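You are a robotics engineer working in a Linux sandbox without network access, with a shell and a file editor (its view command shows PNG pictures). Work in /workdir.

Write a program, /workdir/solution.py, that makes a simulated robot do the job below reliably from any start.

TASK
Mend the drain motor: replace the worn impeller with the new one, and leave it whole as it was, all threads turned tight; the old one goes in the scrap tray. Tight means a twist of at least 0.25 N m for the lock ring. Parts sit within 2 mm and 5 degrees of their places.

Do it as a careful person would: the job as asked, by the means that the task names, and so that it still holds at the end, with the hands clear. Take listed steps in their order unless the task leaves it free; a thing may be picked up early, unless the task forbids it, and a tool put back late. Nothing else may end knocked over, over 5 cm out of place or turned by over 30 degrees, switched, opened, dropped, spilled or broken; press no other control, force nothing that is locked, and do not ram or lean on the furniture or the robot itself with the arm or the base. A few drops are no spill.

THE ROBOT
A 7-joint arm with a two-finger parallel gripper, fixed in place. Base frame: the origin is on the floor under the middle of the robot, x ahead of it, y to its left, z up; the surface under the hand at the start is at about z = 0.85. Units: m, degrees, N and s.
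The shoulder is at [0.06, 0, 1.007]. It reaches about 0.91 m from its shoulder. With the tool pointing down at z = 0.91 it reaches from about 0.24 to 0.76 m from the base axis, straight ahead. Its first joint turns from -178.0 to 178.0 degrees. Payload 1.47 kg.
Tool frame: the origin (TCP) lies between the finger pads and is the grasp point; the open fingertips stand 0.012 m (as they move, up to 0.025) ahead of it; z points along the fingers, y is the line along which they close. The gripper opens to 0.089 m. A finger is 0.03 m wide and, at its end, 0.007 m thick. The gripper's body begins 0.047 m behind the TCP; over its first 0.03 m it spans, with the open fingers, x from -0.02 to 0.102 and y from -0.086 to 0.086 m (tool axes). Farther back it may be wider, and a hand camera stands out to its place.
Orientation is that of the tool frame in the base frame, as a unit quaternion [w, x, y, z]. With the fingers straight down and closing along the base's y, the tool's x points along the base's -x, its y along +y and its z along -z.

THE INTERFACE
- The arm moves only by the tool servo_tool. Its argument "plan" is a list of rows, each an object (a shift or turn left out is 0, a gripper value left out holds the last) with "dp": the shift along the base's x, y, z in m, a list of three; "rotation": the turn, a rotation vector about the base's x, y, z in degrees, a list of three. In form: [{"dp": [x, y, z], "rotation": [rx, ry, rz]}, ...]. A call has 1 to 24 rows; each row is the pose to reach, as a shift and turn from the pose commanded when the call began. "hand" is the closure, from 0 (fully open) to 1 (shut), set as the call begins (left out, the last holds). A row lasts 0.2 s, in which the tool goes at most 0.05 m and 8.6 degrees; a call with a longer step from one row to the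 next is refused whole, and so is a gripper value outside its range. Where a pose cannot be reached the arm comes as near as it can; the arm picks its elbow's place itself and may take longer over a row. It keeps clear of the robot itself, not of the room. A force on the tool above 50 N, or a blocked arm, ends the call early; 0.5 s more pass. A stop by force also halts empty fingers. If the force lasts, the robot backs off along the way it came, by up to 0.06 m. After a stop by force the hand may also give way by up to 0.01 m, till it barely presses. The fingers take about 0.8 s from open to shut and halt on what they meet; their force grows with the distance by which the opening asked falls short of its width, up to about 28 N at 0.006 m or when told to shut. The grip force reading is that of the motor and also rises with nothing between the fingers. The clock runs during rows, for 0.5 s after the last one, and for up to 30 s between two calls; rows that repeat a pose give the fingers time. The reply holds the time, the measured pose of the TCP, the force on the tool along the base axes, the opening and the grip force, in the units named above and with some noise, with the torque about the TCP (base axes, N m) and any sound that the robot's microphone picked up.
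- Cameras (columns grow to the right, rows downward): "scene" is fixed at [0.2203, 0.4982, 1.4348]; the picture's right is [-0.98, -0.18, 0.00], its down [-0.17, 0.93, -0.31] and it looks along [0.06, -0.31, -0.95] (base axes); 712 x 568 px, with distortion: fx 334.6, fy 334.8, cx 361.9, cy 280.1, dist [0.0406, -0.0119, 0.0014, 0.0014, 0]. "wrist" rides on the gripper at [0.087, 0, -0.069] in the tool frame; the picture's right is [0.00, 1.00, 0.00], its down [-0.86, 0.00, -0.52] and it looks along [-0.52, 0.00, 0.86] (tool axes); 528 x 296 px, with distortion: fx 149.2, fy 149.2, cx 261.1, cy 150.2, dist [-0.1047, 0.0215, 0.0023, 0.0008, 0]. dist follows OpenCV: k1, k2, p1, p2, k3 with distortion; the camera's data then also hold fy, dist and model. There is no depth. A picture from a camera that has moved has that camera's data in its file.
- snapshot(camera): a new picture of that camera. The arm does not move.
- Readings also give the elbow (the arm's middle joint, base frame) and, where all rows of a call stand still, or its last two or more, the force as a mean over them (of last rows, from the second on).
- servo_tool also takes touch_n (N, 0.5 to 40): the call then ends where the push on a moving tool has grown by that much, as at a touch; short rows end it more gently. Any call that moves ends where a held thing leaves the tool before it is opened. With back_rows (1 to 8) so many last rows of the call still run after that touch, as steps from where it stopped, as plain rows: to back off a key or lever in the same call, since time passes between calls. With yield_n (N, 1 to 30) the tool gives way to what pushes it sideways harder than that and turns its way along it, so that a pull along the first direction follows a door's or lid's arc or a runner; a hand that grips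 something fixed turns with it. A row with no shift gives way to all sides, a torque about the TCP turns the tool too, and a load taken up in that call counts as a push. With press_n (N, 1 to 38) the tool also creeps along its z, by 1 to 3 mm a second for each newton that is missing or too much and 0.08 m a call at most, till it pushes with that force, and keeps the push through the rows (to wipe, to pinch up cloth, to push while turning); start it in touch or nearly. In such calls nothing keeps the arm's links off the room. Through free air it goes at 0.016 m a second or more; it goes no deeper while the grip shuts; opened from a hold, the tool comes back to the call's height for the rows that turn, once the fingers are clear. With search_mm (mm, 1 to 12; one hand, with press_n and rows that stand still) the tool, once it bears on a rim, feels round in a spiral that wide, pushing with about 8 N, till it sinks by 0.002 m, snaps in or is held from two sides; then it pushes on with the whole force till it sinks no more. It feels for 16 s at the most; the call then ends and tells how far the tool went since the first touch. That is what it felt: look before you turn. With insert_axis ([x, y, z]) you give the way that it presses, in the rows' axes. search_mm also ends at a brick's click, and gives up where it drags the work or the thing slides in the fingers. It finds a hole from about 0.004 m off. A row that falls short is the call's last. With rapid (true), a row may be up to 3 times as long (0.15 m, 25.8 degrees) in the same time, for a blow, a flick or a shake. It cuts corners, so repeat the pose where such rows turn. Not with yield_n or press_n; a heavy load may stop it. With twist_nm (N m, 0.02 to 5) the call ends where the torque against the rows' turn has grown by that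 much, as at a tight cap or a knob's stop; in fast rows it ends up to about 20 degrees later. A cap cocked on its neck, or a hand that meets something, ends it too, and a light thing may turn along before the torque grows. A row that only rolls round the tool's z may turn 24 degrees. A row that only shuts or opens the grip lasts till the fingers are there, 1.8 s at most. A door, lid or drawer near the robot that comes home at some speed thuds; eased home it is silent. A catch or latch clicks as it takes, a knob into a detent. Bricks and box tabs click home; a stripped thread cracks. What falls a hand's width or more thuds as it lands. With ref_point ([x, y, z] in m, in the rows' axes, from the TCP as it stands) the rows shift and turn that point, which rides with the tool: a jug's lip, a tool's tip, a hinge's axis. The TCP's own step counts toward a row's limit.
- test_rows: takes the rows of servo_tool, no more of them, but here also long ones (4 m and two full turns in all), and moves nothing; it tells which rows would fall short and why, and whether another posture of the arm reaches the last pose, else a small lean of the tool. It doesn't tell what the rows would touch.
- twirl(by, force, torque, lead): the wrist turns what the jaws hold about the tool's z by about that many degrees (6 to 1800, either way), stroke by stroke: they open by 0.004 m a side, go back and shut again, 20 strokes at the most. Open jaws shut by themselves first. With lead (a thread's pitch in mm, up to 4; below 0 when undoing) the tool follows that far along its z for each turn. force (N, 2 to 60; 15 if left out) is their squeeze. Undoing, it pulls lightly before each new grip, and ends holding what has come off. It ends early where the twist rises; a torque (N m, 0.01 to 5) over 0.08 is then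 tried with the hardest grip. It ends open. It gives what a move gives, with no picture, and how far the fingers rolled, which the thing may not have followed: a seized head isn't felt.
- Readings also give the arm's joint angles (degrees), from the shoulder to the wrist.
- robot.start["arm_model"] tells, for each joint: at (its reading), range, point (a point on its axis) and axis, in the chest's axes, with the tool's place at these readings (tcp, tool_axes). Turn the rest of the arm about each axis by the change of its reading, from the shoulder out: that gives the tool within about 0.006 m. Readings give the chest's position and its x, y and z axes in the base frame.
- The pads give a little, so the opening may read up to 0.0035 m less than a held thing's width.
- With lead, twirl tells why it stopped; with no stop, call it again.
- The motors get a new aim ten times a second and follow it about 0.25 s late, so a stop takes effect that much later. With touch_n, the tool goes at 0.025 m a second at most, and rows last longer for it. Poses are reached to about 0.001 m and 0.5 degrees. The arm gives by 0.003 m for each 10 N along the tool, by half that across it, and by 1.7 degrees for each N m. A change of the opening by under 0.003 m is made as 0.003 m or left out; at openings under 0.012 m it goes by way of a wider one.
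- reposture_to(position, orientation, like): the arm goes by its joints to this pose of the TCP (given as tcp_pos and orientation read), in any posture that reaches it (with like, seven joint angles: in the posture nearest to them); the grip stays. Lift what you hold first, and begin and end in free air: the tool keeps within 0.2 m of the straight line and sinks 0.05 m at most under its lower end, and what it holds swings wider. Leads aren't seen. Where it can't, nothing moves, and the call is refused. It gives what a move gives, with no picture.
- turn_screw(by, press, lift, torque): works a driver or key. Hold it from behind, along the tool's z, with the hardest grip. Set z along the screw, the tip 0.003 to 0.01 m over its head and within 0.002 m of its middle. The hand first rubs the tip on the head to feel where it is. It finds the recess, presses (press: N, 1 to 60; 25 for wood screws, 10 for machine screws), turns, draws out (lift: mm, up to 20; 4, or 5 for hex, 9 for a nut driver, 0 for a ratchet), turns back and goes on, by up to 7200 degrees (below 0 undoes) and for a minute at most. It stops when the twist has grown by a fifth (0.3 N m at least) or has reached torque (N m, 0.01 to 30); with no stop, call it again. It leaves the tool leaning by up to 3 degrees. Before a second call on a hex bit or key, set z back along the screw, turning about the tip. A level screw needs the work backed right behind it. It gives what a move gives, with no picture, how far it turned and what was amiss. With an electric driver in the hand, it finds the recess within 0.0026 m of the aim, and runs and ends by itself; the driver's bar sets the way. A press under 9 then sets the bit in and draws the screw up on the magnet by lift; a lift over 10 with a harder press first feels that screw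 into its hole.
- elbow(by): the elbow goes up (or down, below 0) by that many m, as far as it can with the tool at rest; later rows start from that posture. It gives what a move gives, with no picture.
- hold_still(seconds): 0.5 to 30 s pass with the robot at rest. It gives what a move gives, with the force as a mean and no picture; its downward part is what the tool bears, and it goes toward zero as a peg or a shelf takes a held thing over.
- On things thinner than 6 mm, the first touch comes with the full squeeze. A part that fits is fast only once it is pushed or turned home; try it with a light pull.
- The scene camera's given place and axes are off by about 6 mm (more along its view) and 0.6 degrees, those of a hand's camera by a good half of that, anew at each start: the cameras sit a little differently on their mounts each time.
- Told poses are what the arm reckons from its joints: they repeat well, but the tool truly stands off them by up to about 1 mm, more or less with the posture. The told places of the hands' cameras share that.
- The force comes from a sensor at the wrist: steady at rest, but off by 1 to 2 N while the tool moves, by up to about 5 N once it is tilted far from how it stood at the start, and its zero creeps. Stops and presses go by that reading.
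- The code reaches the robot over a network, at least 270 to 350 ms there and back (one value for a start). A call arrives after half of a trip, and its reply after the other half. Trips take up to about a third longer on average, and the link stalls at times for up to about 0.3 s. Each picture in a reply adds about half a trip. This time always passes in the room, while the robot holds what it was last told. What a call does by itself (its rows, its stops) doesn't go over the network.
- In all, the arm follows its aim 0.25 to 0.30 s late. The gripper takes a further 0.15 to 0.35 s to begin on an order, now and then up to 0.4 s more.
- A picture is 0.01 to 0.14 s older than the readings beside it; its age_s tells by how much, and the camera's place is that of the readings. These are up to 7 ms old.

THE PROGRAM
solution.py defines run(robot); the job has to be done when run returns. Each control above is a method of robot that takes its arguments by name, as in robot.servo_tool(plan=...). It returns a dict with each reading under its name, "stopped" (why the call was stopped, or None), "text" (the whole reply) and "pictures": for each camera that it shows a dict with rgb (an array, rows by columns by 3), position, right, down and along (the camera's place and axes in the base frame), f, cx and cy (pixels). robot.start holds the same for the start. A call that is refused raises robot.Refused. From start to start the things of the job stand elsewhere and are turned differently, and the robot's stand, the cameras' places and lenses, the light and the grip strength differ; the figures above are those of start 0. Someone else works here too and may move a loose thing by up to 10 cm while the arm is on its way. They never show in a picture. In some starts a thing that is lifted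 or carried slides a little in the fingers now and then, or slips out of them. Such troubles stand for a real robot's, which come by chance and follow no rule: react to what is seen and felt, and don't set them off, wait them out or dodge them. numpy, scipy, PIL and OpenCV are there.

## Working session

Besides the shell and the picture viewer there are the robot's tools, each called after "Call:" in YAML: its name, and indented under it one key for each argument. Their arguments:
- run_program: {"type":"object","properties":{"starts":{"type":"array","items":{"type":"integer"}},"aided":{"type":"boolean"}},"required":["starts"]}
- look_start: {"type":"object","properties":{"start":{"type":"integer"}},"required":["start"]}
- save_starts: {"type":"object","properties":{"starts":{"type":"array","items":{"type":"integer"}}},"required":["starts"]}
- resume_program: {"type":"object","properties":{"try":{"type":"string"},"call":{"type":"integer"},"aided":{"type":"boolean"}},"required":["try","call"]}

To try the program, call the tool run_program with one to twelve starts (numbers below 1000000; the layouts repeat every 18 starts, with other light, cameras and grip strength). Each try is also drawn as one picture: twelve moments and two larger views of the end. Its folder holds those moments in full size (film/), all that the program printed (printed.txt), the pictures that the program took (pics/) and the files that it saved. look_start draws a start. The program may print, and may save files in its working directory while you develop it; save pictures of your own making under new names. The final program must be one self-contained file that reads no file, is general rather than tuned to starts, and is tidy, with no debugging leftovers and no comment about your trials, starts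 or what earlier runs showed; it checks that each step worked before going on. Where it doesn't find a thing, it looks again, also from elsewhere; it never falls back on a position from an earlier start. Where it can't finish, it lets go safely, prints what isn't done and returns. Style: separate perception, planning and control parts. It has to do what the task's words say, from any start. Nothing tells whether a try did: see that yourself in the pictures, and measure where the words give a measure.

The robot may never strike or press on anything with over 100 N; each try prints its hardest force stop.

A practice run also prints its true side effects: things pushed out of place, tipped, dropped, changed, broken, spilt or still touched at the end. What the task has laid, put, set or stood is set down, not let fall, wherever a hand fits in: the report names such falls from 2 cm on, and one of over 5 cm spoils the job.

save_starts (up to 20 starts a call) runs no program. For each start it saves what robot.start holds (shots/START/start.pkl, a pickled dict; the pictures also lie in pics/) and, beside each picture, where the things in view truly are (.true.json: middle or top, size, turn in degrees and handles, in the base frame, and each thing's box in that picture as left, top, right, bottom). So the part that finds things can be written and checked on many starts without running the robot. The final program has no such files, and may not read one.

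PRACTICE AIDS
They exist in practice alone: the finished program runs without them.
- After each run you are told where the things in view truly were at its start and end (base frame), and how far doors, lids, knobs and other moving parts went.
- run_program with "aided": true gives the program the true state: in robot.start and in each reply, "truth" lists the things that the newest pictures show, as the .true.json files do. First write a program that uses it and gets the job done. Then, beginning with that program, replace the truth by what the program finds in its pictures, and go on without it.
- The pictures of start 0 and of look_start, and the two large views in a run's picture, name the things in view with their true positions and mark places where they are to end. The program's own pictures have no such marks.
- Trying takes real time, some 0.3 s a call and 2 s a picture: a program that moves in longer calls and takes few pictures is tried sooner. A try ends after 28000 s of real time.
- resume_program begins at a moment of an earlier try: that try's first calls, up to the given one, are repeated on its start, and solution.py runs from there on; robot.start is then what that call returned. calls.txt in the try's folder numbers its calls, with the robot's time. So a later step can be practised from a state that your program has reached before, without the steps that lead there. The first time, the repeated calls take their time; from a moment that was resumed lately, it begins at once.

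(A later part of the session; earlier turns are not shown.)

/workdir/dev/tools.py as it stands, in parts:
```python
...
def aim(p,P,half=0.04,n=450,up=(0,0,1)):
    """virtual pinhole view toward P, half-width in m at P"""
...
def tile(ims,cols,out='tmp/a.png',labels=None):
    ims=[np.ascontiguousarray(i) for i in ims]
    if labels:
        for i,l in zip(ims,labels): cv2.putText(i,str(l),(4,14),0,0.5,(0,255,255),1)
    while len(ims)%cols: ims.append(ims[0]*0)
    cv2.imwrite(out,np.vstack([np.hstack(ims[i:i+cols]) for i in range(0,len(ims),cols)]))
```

Call:
run_program:
  starts: [5013,5014,5015,5016,5017,5018,5019,5020,5021]

```text
start 5013: the program ran to its end; ended at 658 s after 255 calls; force stops 0; side effects: none; picture: runs/047_start5013/film.png
truly, at the start (base frame, m): drain motor body middle [0.324, 0.372, 0.901], turned -59.0 degrees; new impeller middle [0.289, 0.496, 0.876], turned -131.0 degrees; pump cover middle [0.324, 0.372, 0.952], turned -59.0 degrees; lock ring middle [0.324, 0.372, 0.935], turned -59.0 degrees; scrap top [0.479, 0.236, 0.865], turned -45.0 degrees; button press lever middle [0.597, 0.454, 1.142], turned to -0.0 degrees (shut 0.0, open 45.0); scrap tray middle [0.479, 0.236, 0.872], turned -45.0 degrees; drain motor board middle [0.315, 0.4, 0.855], turned -45.0 degrees; press ram middle [0.58, 0.481, 0.998], slid to -0.0 (shut 0.0, open 0.052)
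truly, at the end (base frame, m): drain motor body middle [0.324, 0.372, 0.901], turned -60.0 degrees; pump cover middle [0.325, 0.372, 0.952], turned -60.0 degrees; lock ring middle [0.324, 0.372, 0.935], turned -10.0 degrees; worn impeller middle [0.476, 0.238, 0.88], turned -60.0 degrees; scrap top [0.479, 0.236, 0.865], turned -45.0 degrees; drain motor board middle [0.315, 0.4, 0.855], turned -45.0 degrees; scrap tray middle [0.479, 0.236, 0.872], turned -45.0 degrees; leaflet middle [0.33, 0.613, 0.997], turned -45.0 degrees; button press lever middle [0.597, 0.454, 1.142], turned to -0.0 degrees (shut 0.0, open 45.0); press ram middle [0.58, 0.481, 0.998], slid to -0.0 (shut 0.0, open 0.052); sealer arm middle [0.374, 0.692, 1.021], turned to -28.0 degrees (shut -28.0, open 0.0)
truly, parts that move: button press lever turns from 0 (shut) to 45 (open) degrees: -0 at the start, -0 to -0 on the way, -0 at the end; press ram slides from 0 (shut) to 52 (open) mm: -0 at the start, -0 to -0 on the way, -0 at the end; sealer arm turns from -28 (shut) to 0 (open) degrees: -28 at the start, -28 to -28 on the way, -28 at the end; ultrasonic timer turns from 0 (shut) to 270 (open) degrees: 0 at the start, 0 to 0 on the way, 0 at the end; print key slides from 0 (shut) to 3 (open) mm: -0 at the start, -0 to -0 on the way, -0 at the end; till key 1 slides from 0 (shut) to 3 (open) mm: -0 at the start, -0 to -0 on the way, -0 at the end; till key 4 slides from 0 (shut) to 3 (open) mm: -0 at the start, -0 to -0 on the way, -0 at the end
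The drain motor is mended.

start 5014: the program ran to its end; ended at 682 s after 261 calls; force stops 0; side effects: none; picture: runs/047_start5014/film.png
truly, at the start (base frame, m): drain motor body middle [0.306, 0.512, 0.901], turned -48.0 degrees; new impeller middle [0.373, 0.338, 0.876], turned -41.0 degrees; pump cover middle [0.306, 0.512, 0.952], turned -48.0 degrees; lock ring middle [0.306, 0.512, 0.935], turned -48.0 degrees; worn impeller middle [0.306, 0.512, 0.938], turned -48.0 degrees; scrap top [0.536, 0.303, 0.865], turned -46.0 degrees; drain motor board middle [0.374, 0.469, 0.855], turned -46.0 degrees; leaflet middle [0.4, 0.684, 0.997], turned -45.0 degrees; laundry brush middle [0.092, 0.7, 0.871], turned -35.0 degrees; sealer arm middle [0.445, 0.763, 1.021], turned to -28.0 degrees (shut -28.0, open 0.0)
truly, at the end (base frame, m): drain motor body middle [0.306, 0.512, 0.901], turned -48.0 degrees; new impeller middle [0.306, 0.513, 0.938], turned -47.0 degrees; pump cover middle [0.305, 0.513, 0.952], turned -42.0 degrees; lock ring middle [0.306, 0.512, 0.935], turned 15.0 degrees; worn impeller middle [0.536, 0.302, 0.88], turned -50.0 degrees; scrap top [0.536, 0.303, 0.865], turned -46.0 degrees; drain motor board middle [0.374, 0.469, 0.855], turned -46.0 degrees; scrap tray middle [0.536, 0.303, 0.872], turned -46.0 degrees; leaflet middle [0.4, 0.684, 0.997], turned -45.0 degrees
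truly, parts that move: sealer arm turns from -28 (shut) to 0 (open) degrees: -28 at the start, -28 to -28 on the way, -28 at the end; press ram slides from 0 (shut) to 52 (open) mm: -0 at the start, -0 to -0 on the way, -0 at the end; button press lever turns from 0 (shut) to 45 (open) degrees: -0 at the start, -0 to -0 on the way, -0 at the end; ultrasonic timer turns from 0 (shut) to 270 (open) degrees: 0 at the start, 0 to 0 on the way, 0 at the end
The drain motor is mended.

start 5015: the program ran to its end; ended at 670 s after 254 calls; force stops 0; side effects: none; picture: runs/047_start5015/film.png
truly, at the start (base frame, m): drain motor body middle [0.405, 0.413, 0.901], turned -41.0 degrees; new impeller middle [0.537, 0.318, 0.876], turned 73.0 degrees; pump cover middle [0.405, 0.413, 0.952], turned -41.0 degrees; lock ring middle [0.405, 0.413, 0.935], turned -41.0 degrees; scrap top [0.489, 0.207, 0.865], turned 171.0 degrees; scrap tray middle [0.489, 0.207, 0.872], turned 171.0 degrees; drain motor board middle [0.456, 0.329, 0.855], turned -45.0 degrees
truly, at the end (base frame, m): drain motor body middle [0.405, 0.414, 0.901], turned -41.0 degrees; pump cover middle [0.405, 0.414, 0.952], turned -45.0 degrees; lock ring middle [0.405, 0.414, 0.935], turned 4.0 degrees; worn impeller middle [0.491, 0.207, 0.88], turned -41.0 degrees; scrap top [0.489, 0.208, 0.865], turned 171.0 degrees; drain motor board middle [0.456, 0.329, 0.855], turned -45.0 degrees; scrap tray middle [0.489, 0.208, 0.872], turned 171.0 degrees; leaflet middle [0.471, 0.542, 0.997], turned -45.0 degrees; laundry brush middle [0.162, 0.559, 0.871], turned -35.0 degrees; button press lever middle [0.738, 0.383, 1.142], turned to -0.0 degrees (shut 0.0,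 open 45.0)
truly, parts that move: button press lever turns from 0 (shut) to 45 (open) degrees: -0 at the start, -0 to -0 on the way, -0 at the end; press ram slides from 0 (shut) to 52 (open) mm: -0 at the start, -0 to -0 on the way, -0 at the end; ultrasonic timer turns from 0 (shut) to 270 (open) degrees: 0 at the start, 0 to 0 on the way, 0 at the end; printer switch turns from 0 (shut) to 50 (open) degrees: -0 at the start, -0 to -0 on the way, -0 at the end
The drain motor is mended.

start 5016: the program ran to its end; ended at 682 s after 260 calls; force stops 0; side effects: none; picture: runs/047_start5016/film.png
truly, at the start (base frame, m): drain motor body middle [0.504, 0.315, 0.901], turned -50.0 degrees; new impeller middle [0.514, 0.166, 0.876], turned 19.0 degrees; pump cover middle [0.504, 0.315, 0.952], turned -50.0 degrees; lock ring middle [0.504, 0.315, 0.935], turned -50.0 degrees; scrap top [0.634, 0.198, 0.865], turned 169.0 degrees; scrap tray middle [0.634, 0.198, 0.872], turned 169.0 degrees
truly, at the end (base frame, m): drain motor body middle [0.505, 0.316, 0.901], turned -50.0 degrees; pump cover middle [0.505, 0.316, 0.952], turned -51.0 degrees; lock ring middle [0.505, 0.316, 0.935], turned -10.0 degrees; worn impeller middle [0.636, 0.198, 0.88], turned -41.0 degrees; scrap top [0.634, 0.198, 0.865], turned 169.0 degrees; drain motor board middle [0.456, 0.329, 0.855], turned -45.0 degrees; leaflet middle [0.471, 0.542, 0.997], turned -45.0 degrees; scrap tray middle [0.634, 0.198, 0.872], turned 169.0 degrees; button press lever middle [0.738, 0.383, 1.142], turned to -0.0 degrees (shut 0.0, open 45.0); press ram middle [0.721, 0.41, 0.998], slid to -0.0 (shut 0.0, open 0.052)
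truly, parts that move: button press lever turns from 0 (shut) to 45 (open) degrees: -0 at the start, -0 to -0 on the way, -0 at the end; press ram slides from 0 (shut) to 52 (open) mm: -0 at the start, -0 to -0 on the way, -0 at the end; ultrasonic timer turns from 0 (shut) to 270 (open) degrees: 0 at the start, 0 to 0 on the way, 0 at the end; till key 1 slides from 0 (shut) to 3 (open) mm: -0 at the start, -0 to -0 on the way, -0 at the end; sealer heat dial turns from 0 (shut) to 240 (open) degrees: 0 at the start, 0 to 0 on the way, 0 at the end; sealer arm turns from -28 (shut) to 0 (open) degrees: -28 at the start, -28 to -28 on the way, -28 at the end
The drain motor is mended.

start 5017: the program ran to its end; ended at 680 s after 266 calls; force stops 0; side effects: none; picture: runs/047_start5017/film.png
truly, at the start (base frame, m): drain motor body middle [0.457, 0.458, 0.901], turned -67.0 degrees; new impeller middle [0.633, 0.357, 0.876], turned 107.0 degrees; pump cover middle [0.457, 0.458, 0.952], turned -67.0 degrees; lock ring middle [0.457, 0.458, 0.935], turned -67.0 degrees; scrap top [0.65, 0.267, 0.865], turned -45.0 degrees; laundry brush middle [0.198, 0.665, 0.871], turned -35.0 degrees; drain motor board middle [0.487, 0.433, 0.855], turned -45.0 degrees; leaflet middle [0.507, 0.648, 0.997], turned -45.0 degrees
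truly, at the end (base frame, m): drain motor body middle [0.456, 0.459, 0.901], turned -68.0 degrees; pump cover middle [0.456, 0.459, 0.952], turned -69.0 degrees; lock ring middle [0.456, 0.459, 0.935], turned -15.0 degrees; worn impeller middle [0.651, 0.266, 0.88], turned -70.0 degrees; scrap top [0.65, 0.267, 0.865], turned -45.0 degrees; drain motor board middle [0.487, 0.433, 0.855], turned -45.0 degrees; scrap tray middle [0.65, 0.267, 0.872], turned -45.0 degrees; leaflet middle [0.507, 0.648, 0.997], turned -45.0 degrees
truly, parts that move: sealer arm turns from -28 (shut) to 0 (open) degrees: -28 at the start, -28 to -28 on the way, -28 at the end; press ram slides from 0 (shut) to 52 (open) mm: -0 at the start, -0 to -0 on the way, -0 at the end; button press lever turns from 0 (shut) to 45 (open) degrees: -0 at the start, -0 to -0 on the way, -0 at the end; ultrasonic timer turns from 0 (shut) to 270 (open) degrees: 0 at the start, 0 to 0 on the way, 0 at the end; till key 1 slides from 0 (shut) to 3 (open) mm: -0 at the start, -0 to -0 on the way, -0 at the end; print key slides from 0 (shut) to 3 (open) mm: -0 at the start, -0 to -0 on the way, -0 at the end
The drain motor is mended.

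start 5018: the program ran to its end; ended at 683 s after 263 calls; force stops 0; side effects: none; picture: runs/047_start5018/film.png
truly, at the start (base frame, m): drain motor body middle [0.323, 0.345, 0.901], turned -37.0 degrees; new impeller middle [0.471, 0.277, 0.876], turned -120.0 degrees; pump cover middle [0.323, 0.345, 0.952], turned -37.0 degrees; lock ring middle [0.323, 0.345, 0.935], turned -37.0 degrees; worn impeller middle [0.323, 0.345, 0.938], turned -37.0 degrees; scrap top [0.511, 0.188, 0.865], turned 133.0 degrees; leaflet middle [0.365, 0.578, 0.997], turned -45.0 degrees; laundry brush middle [0.056, 0.594, 0.871], turned -35.0 degrees; drain motor board middle [0.338, 0.355, 0.855], turned -46.0 degrees; sealer arm middle [0.41, 0.657, 1.021], turned to -28.0 degrees (shut -28.0, open 0.0)
truly, at the end (base frame, m): drain motor body middle [0.323, 0.345, 0.901], turned -37.0 degrees; new impeller middle [0.323, 0.345, 0.938], turned -112.0 degrees; pump cover middle [0.324, 0.345, 0.952], turned -81.0 degrees; lock ring middle [0.323, 0.345, 0.935], turned 2.0 degrees; worn impeller middle [0.513, 0.186, 0.88], turned -41.0 degrees; scrap top [0.511, 0.188, 0.865], turned 133.0 degrees; drain motor board middle [0.338, 0.355, 0.855], turned -46.0 degrees; leaflet middle [0.365, 0.578, 0.997], turned -45.0 degrees; scrap tray middle [0.511, 0.188, 0.872], turned 133.0 degrees; button press lever middle [0.632, 0.419, 1.142], turned to -0.0 degrees (shut 0.0, open 45.0); press ram middle [0.615, 0.446, 0.998], slid to -0.0 (shut 0.0, open 0.052); sealer arm middle [0.41, 0.657, 1.021], turned to -28.0 degrees (shut -28.0, open 0.0); sealer heat dial middle [0.446, 0.574, 0.886], turned to 0.0 degrees (shut 0.0, open 240.0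)
truly, parts that move: sealer arm turns from -28 (shut) to 0 (open) degrees: -28 at the start, -28 to -28 on the way, -28 at the end; button press lever turns from 0 (shut) to 45 (open) degrees: -0 at the start, -0 to -0 on the way, -0 at the end; press ram slides from 0 (shut) to 52 (open) mm: -0 at the start, -0 to -0 on the way, -0 at the end; sealer heat dial turns from 0 (shut) to 240 (open) degrees: 0 at the start, 0 to 0 on the way, 0 at the end; ultrasonic timer turns from 0 (shut) to 270 (open) degrees: 0 at the start, 0 to 0 on the way, 0 at the end
Setback: the pump cover slipped out of the fingers.
The drain motor is mended.

start 5019: the program ran to its end; ended at 760 s after 305 calls; force stops 0; side effects: none; picture: runs/047_start5019/film.png
truly, at the start (base frame, m): drain motor body middle [0.468, 0.459, 0.901], turned -37.0 degrees; new impeller middle [0.423, 0.35, 0.871], turned -35.0 degrees; pump cover middle [0.468, 0.459, 0.952], turned -37.0 degrees; lock ring middle [0.468, 0.459, 0.935], turned -37.0 degrees; scrap top [0.655, 0.271, 0.865], turned -45.0 degrees; laundry brush middle [0.198, 0.665, 0.871], turned -35.0 degrees
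truly, at the end (base frame, m): drain motor body middle [0.468, 0.46, 0.901], turned -37.0 degrees; pump cover middle [0.469, 0.46, 0.952], turned -38.0 degrees; lock ring middle [0.468, 0.46, 0.935], turned 19.0 degrees; worn impeller middle [0.656, 0.27, 0.88], turned -31.0 degrees; scrap top [0.655, 0.271, 0.865], turned -45.0 degrees; drain motor board middle [0.491, 0.435, 0.855], turned -45.0 degrees; scrap tray middle [0.655, 0.271, 0.872], turned -45.0 degrees; leaflet middle [0.506, 0.648, 0.997], turned -45.0 degrees
truly, parts that move: sealer arm turns from -28 (shut) to 0 (open) degrees: -28 at the start, -28 to -28 on the way, -28 at the end; press ram slides from 0 (shut) to 52 (open) mm: -0 at the start, -0 to -0 on the way, -0 at the end; button press lever turns from 0 (shut) to 45 (open) degrees: -0 at the start, -0 to -0 on the way, -0 at the end; ultrasonic timer turns from 0 (shut) to 270 (open) degrees: 0 at the start, 0 to 0 on the way, 0 at the end
Setback: the new impeller has slid in the fingers.
The drain motor is mended.

start 5020: the program ran to its end; ended at 630 s after 254 calls; force stops 0; side effects: none; picture: runs/047_start5020/film.png
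truly, at the start (base frame, m): drain motor body middle [0.399, 0.344, 0.901], turned -49.0 degrees; new impeller middle [0.526, 0.219, 0.876], turned 27.0 degrees; pump cover middle [0.399, 0.344, 0.952], turned -49.0 degrees; lock ring middle [0.399, 0.344, 0.935], turned -49.0 degrees; worn impeller middle [0.399, 0.344, 0.938], turned -49.0 degrees; scrap top [0.612, 0.156, 0.865], turned -41.0 degrees; scrap tray middle [0.612, 0.156, 0.872], turned -41.0 degrees; drain motor board middle [0.436, 0.307, 0.855], turned -41.0 degrees
truly, at the end (base frame, m): drain motor body middle [0.399, 0.344, 0.901], turned -49.0 degrees; new impeller middle [0.399, 0.344, 0.938], turned 12.0 degrees; pump cover middle [0.399, 0.344, 0.952], turned -53.0 degrees; lock ring middle [0.399, 0.344, 0.935], turned -1.0 degrees; worn impeller middle [0.614, 0.154, 0.88], turned -40.0 degrees; scrap top [0.612, 0.156, 0.865], turned -41.0 degrees; drain motor board middle [0.436, 0.308, 0.855], turned -41.0 degrees; leaflet middle [0.506, 0.578, 0.997], turned -45.0 degrees; scrap tray middle [0.612, 0.156, 0.872], turned -41.0 degrees; laundry brush middle [0.198, 0.594, 0.871], turned -35.0 degrees
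truly, parts that move: press ram slides from 0 (shut) to 52 (open) mm: -0 at the start, -0 to -0 on the way, -0 at the end; ultrasonic timer turns from 0 (shut) to 270 (open) degrees: 0 at the start, 0 to 0 on the way, 0 at the end; printer switch turns from 0 (shut) to 50 (open) degrees: -0 at the start, -0 to -0 on the way, -0 at the end; button press lever turns from 0 (shut) to 45 (open) degrees: -0 at the start, -0 to -0 on the way, -0 at the end; till key 1 slides from 0 (shut) to 3 (open) mm: -0 at the start, -0 to -0 on the way, -0 at the end
The drain motor is mended.

start 5021: the program ran to its end; ended at 683 s after 262 calls; force stops 0; side effects: none; picture: runs/047_start5021/film.png
truly, at the start (base frame, m): drain motor body middle [0.369, 0.35, 0.901], turned -49.0 degrees; new impeller middle [0.455, 0.277, 0.876], turned 70.0 degrees; pump cover middle [0.369, 0.35, 0.952], turned -49.0 degrees; lock ring middle [0.369, 0.35, 0.935], turned -49.0 degrees; scrap top [0.487, 0.168, 0.865], turned 49.0 degrees; scrap tray middle [0.487, 0.168, 0.872], turned 49.0 degrees; drain motor board middle [0.35, 0.364, 0.855], turned -45.0 degrees
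truly, at the end (base frame, m): drain motor body middle [0.369, 0.351, 0.901], turned -49.0 degrees; pump cover middle [0.37, 0.351, 0.952], turned -49.0 degrees; lock ring middle [0.369, 0.351, 0.935], turned -3.0 degrees; worn impeller middle [0.489, 0.17, 0.88], turned -49.0 degrees; scrap top [0.487, 0.168, 0.865], turned 49.0 degrees; drain motor board middle [0.35, 0.365, 0.855], turned -45.0 degrees; leaflet middle [0.365, 0.578, 0.997], turned -45.0 degrees; scrap tray middle [0.487, 0.168, 0.872], turned 49.0 degrees; button press lever middle [0.632, 0.419, 1.142], turned to -0.0 degrees (shut 0.0, open 45.0); press ram middle [0.615, 0.446, 0.998], slid to -0.0 (shut 0.0, open 0.052); sealer arm middle [0.41, 0.657, 1.021], turned to -28.0 degrees (shut -28.0, open 0.0); sealer heat dial middle [0.446, 0.574, 0.886], turned to 0.0 degrees (shut 0.0, open 240.0)
truly, parts that move: button press lever turns from 0 (shut) to 45 (open) degrees: -0 at the start, -0 to -0 on the way, -0 at the end; press ram slides from 0 (shut) to 52 (open) mm: -0 at the start, -0 to -0 on the way, -0 at the end; sealer arm turns from -28 (shut) to 0 (open) degrees: -28 at the start, -28 to -28 on the way, -28 at the end; sealer heat dial turns from 0 (shut) to 240 (open) degrees: 0 at the start, 0 to 0 on the way, 0 at the end; ultrasonic timer turns from 0 (shut) to 270 (open) degrees: 0 at the start, 0 to 0 on the way, 0 at the end
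The drain motor is mended.
```

```bash
cd /workdir && cat > tmp/sheet5.py <<'EOF'
import sys,glob,json; sys.path.insert(0,'/workdir/dev')
import numpy as np, cv2
from tools import aim, tile
XY={5004:(.419,.479),5005:(.423,.234),5006:(.28,.426),5007:(.348,.471),5008:(.4,.37),5009:(.381,.422),5010:(.382,.378),5011:(.319,.451),5012:(.41,.404),5013:(.324,.372),5014:(.306,.512),5015:(.405,.414),5016:(.505,.316),5017:(.456,.459),5018:(.323,.345),5019:(.468,.46),5020:(.399,.344),5021:(.369,.351)}
def load(f):
    p=json.load(open(f[:-4]+'.json')); p={k:(np.array(v) if isinstance(v,list) else v) for k,v in p.items()}
    p['rgb']=cv2.imread(f)[...,::-1]; return p
ims,labels=[],[]
for s,xy in XY.items():
    fs=sorted(glob.glob(f'runs/04[67]_start{s}/pics/*_wrist.png'))
    ims.append(aim(load(fs[-15]),[*xy,0.94],0.04,230)); labels.append(f'{s} {fs[-15][-13:-10]}')
fs=sorted(glob.glob('runs/047_start5018/pics/*_wrist.png'))
for f in fs[2:6]+fs[-4:-2]:
    ims.append(aim(load(f),[*XY[5018],0.955],0.04,230)); labels.append('5018 cover '+f[-13:-10])
tile(ims,6,'tmp/a.png',labels)
EOF
python tmp/sheet5.py; cmp solution.py runs/047_start5021/solution.py && echo identical
```

```text
identical
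```

View /workdir/tmp/a.png

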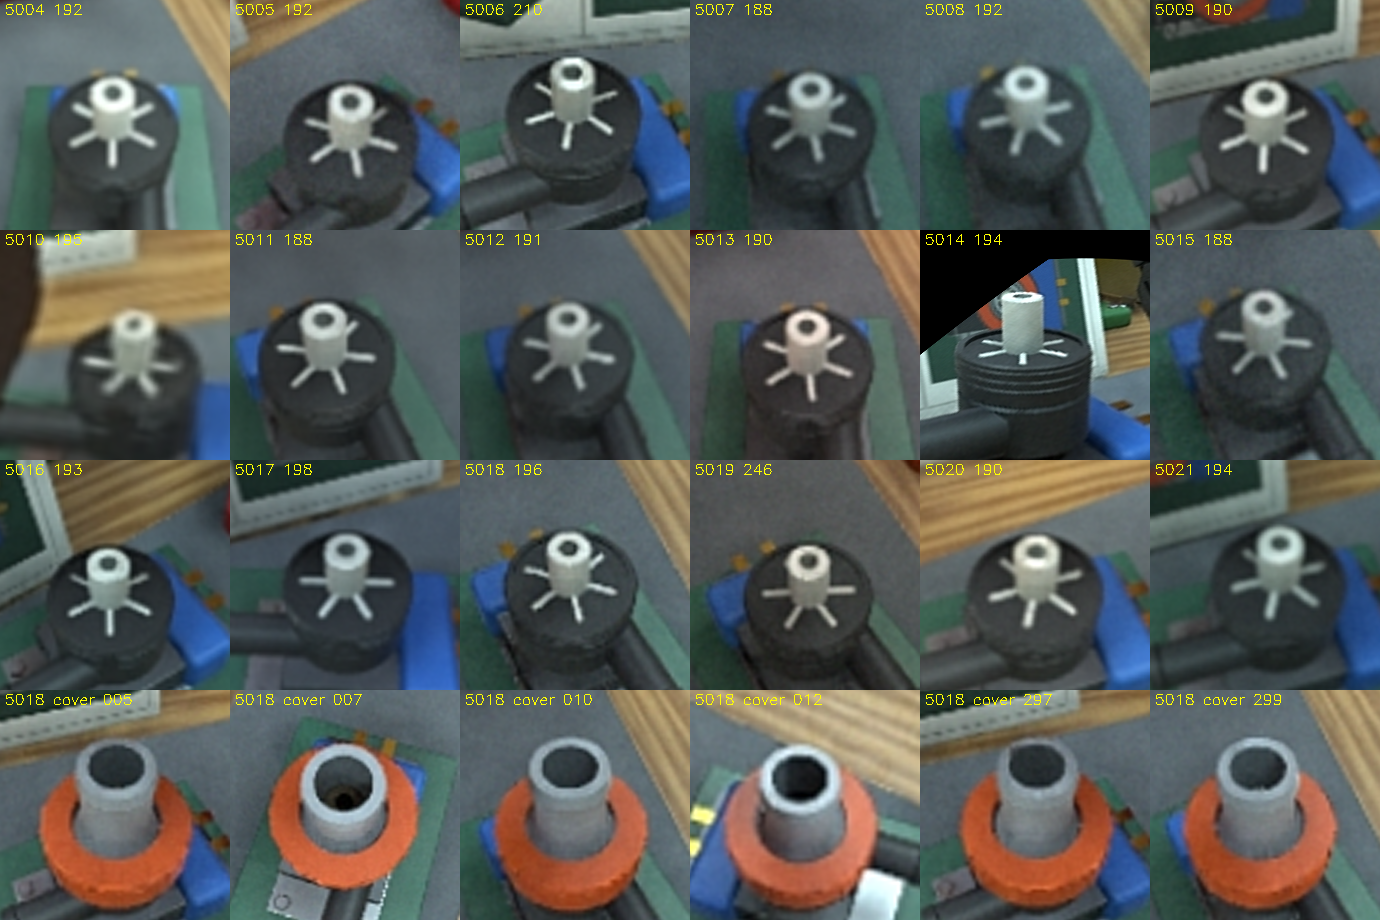

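View /workdir/runs/047_start5018/film.png

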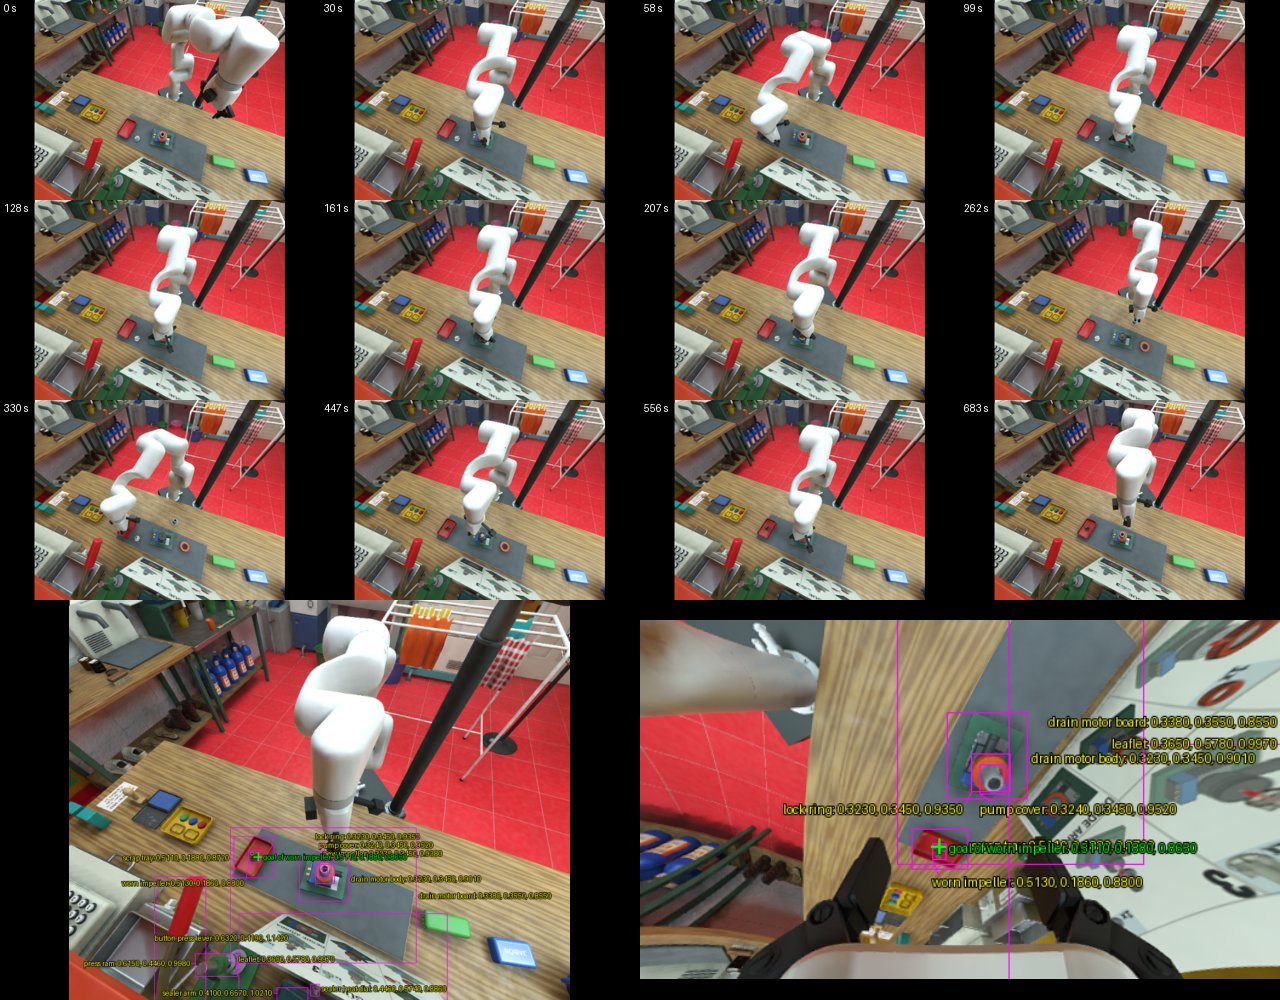

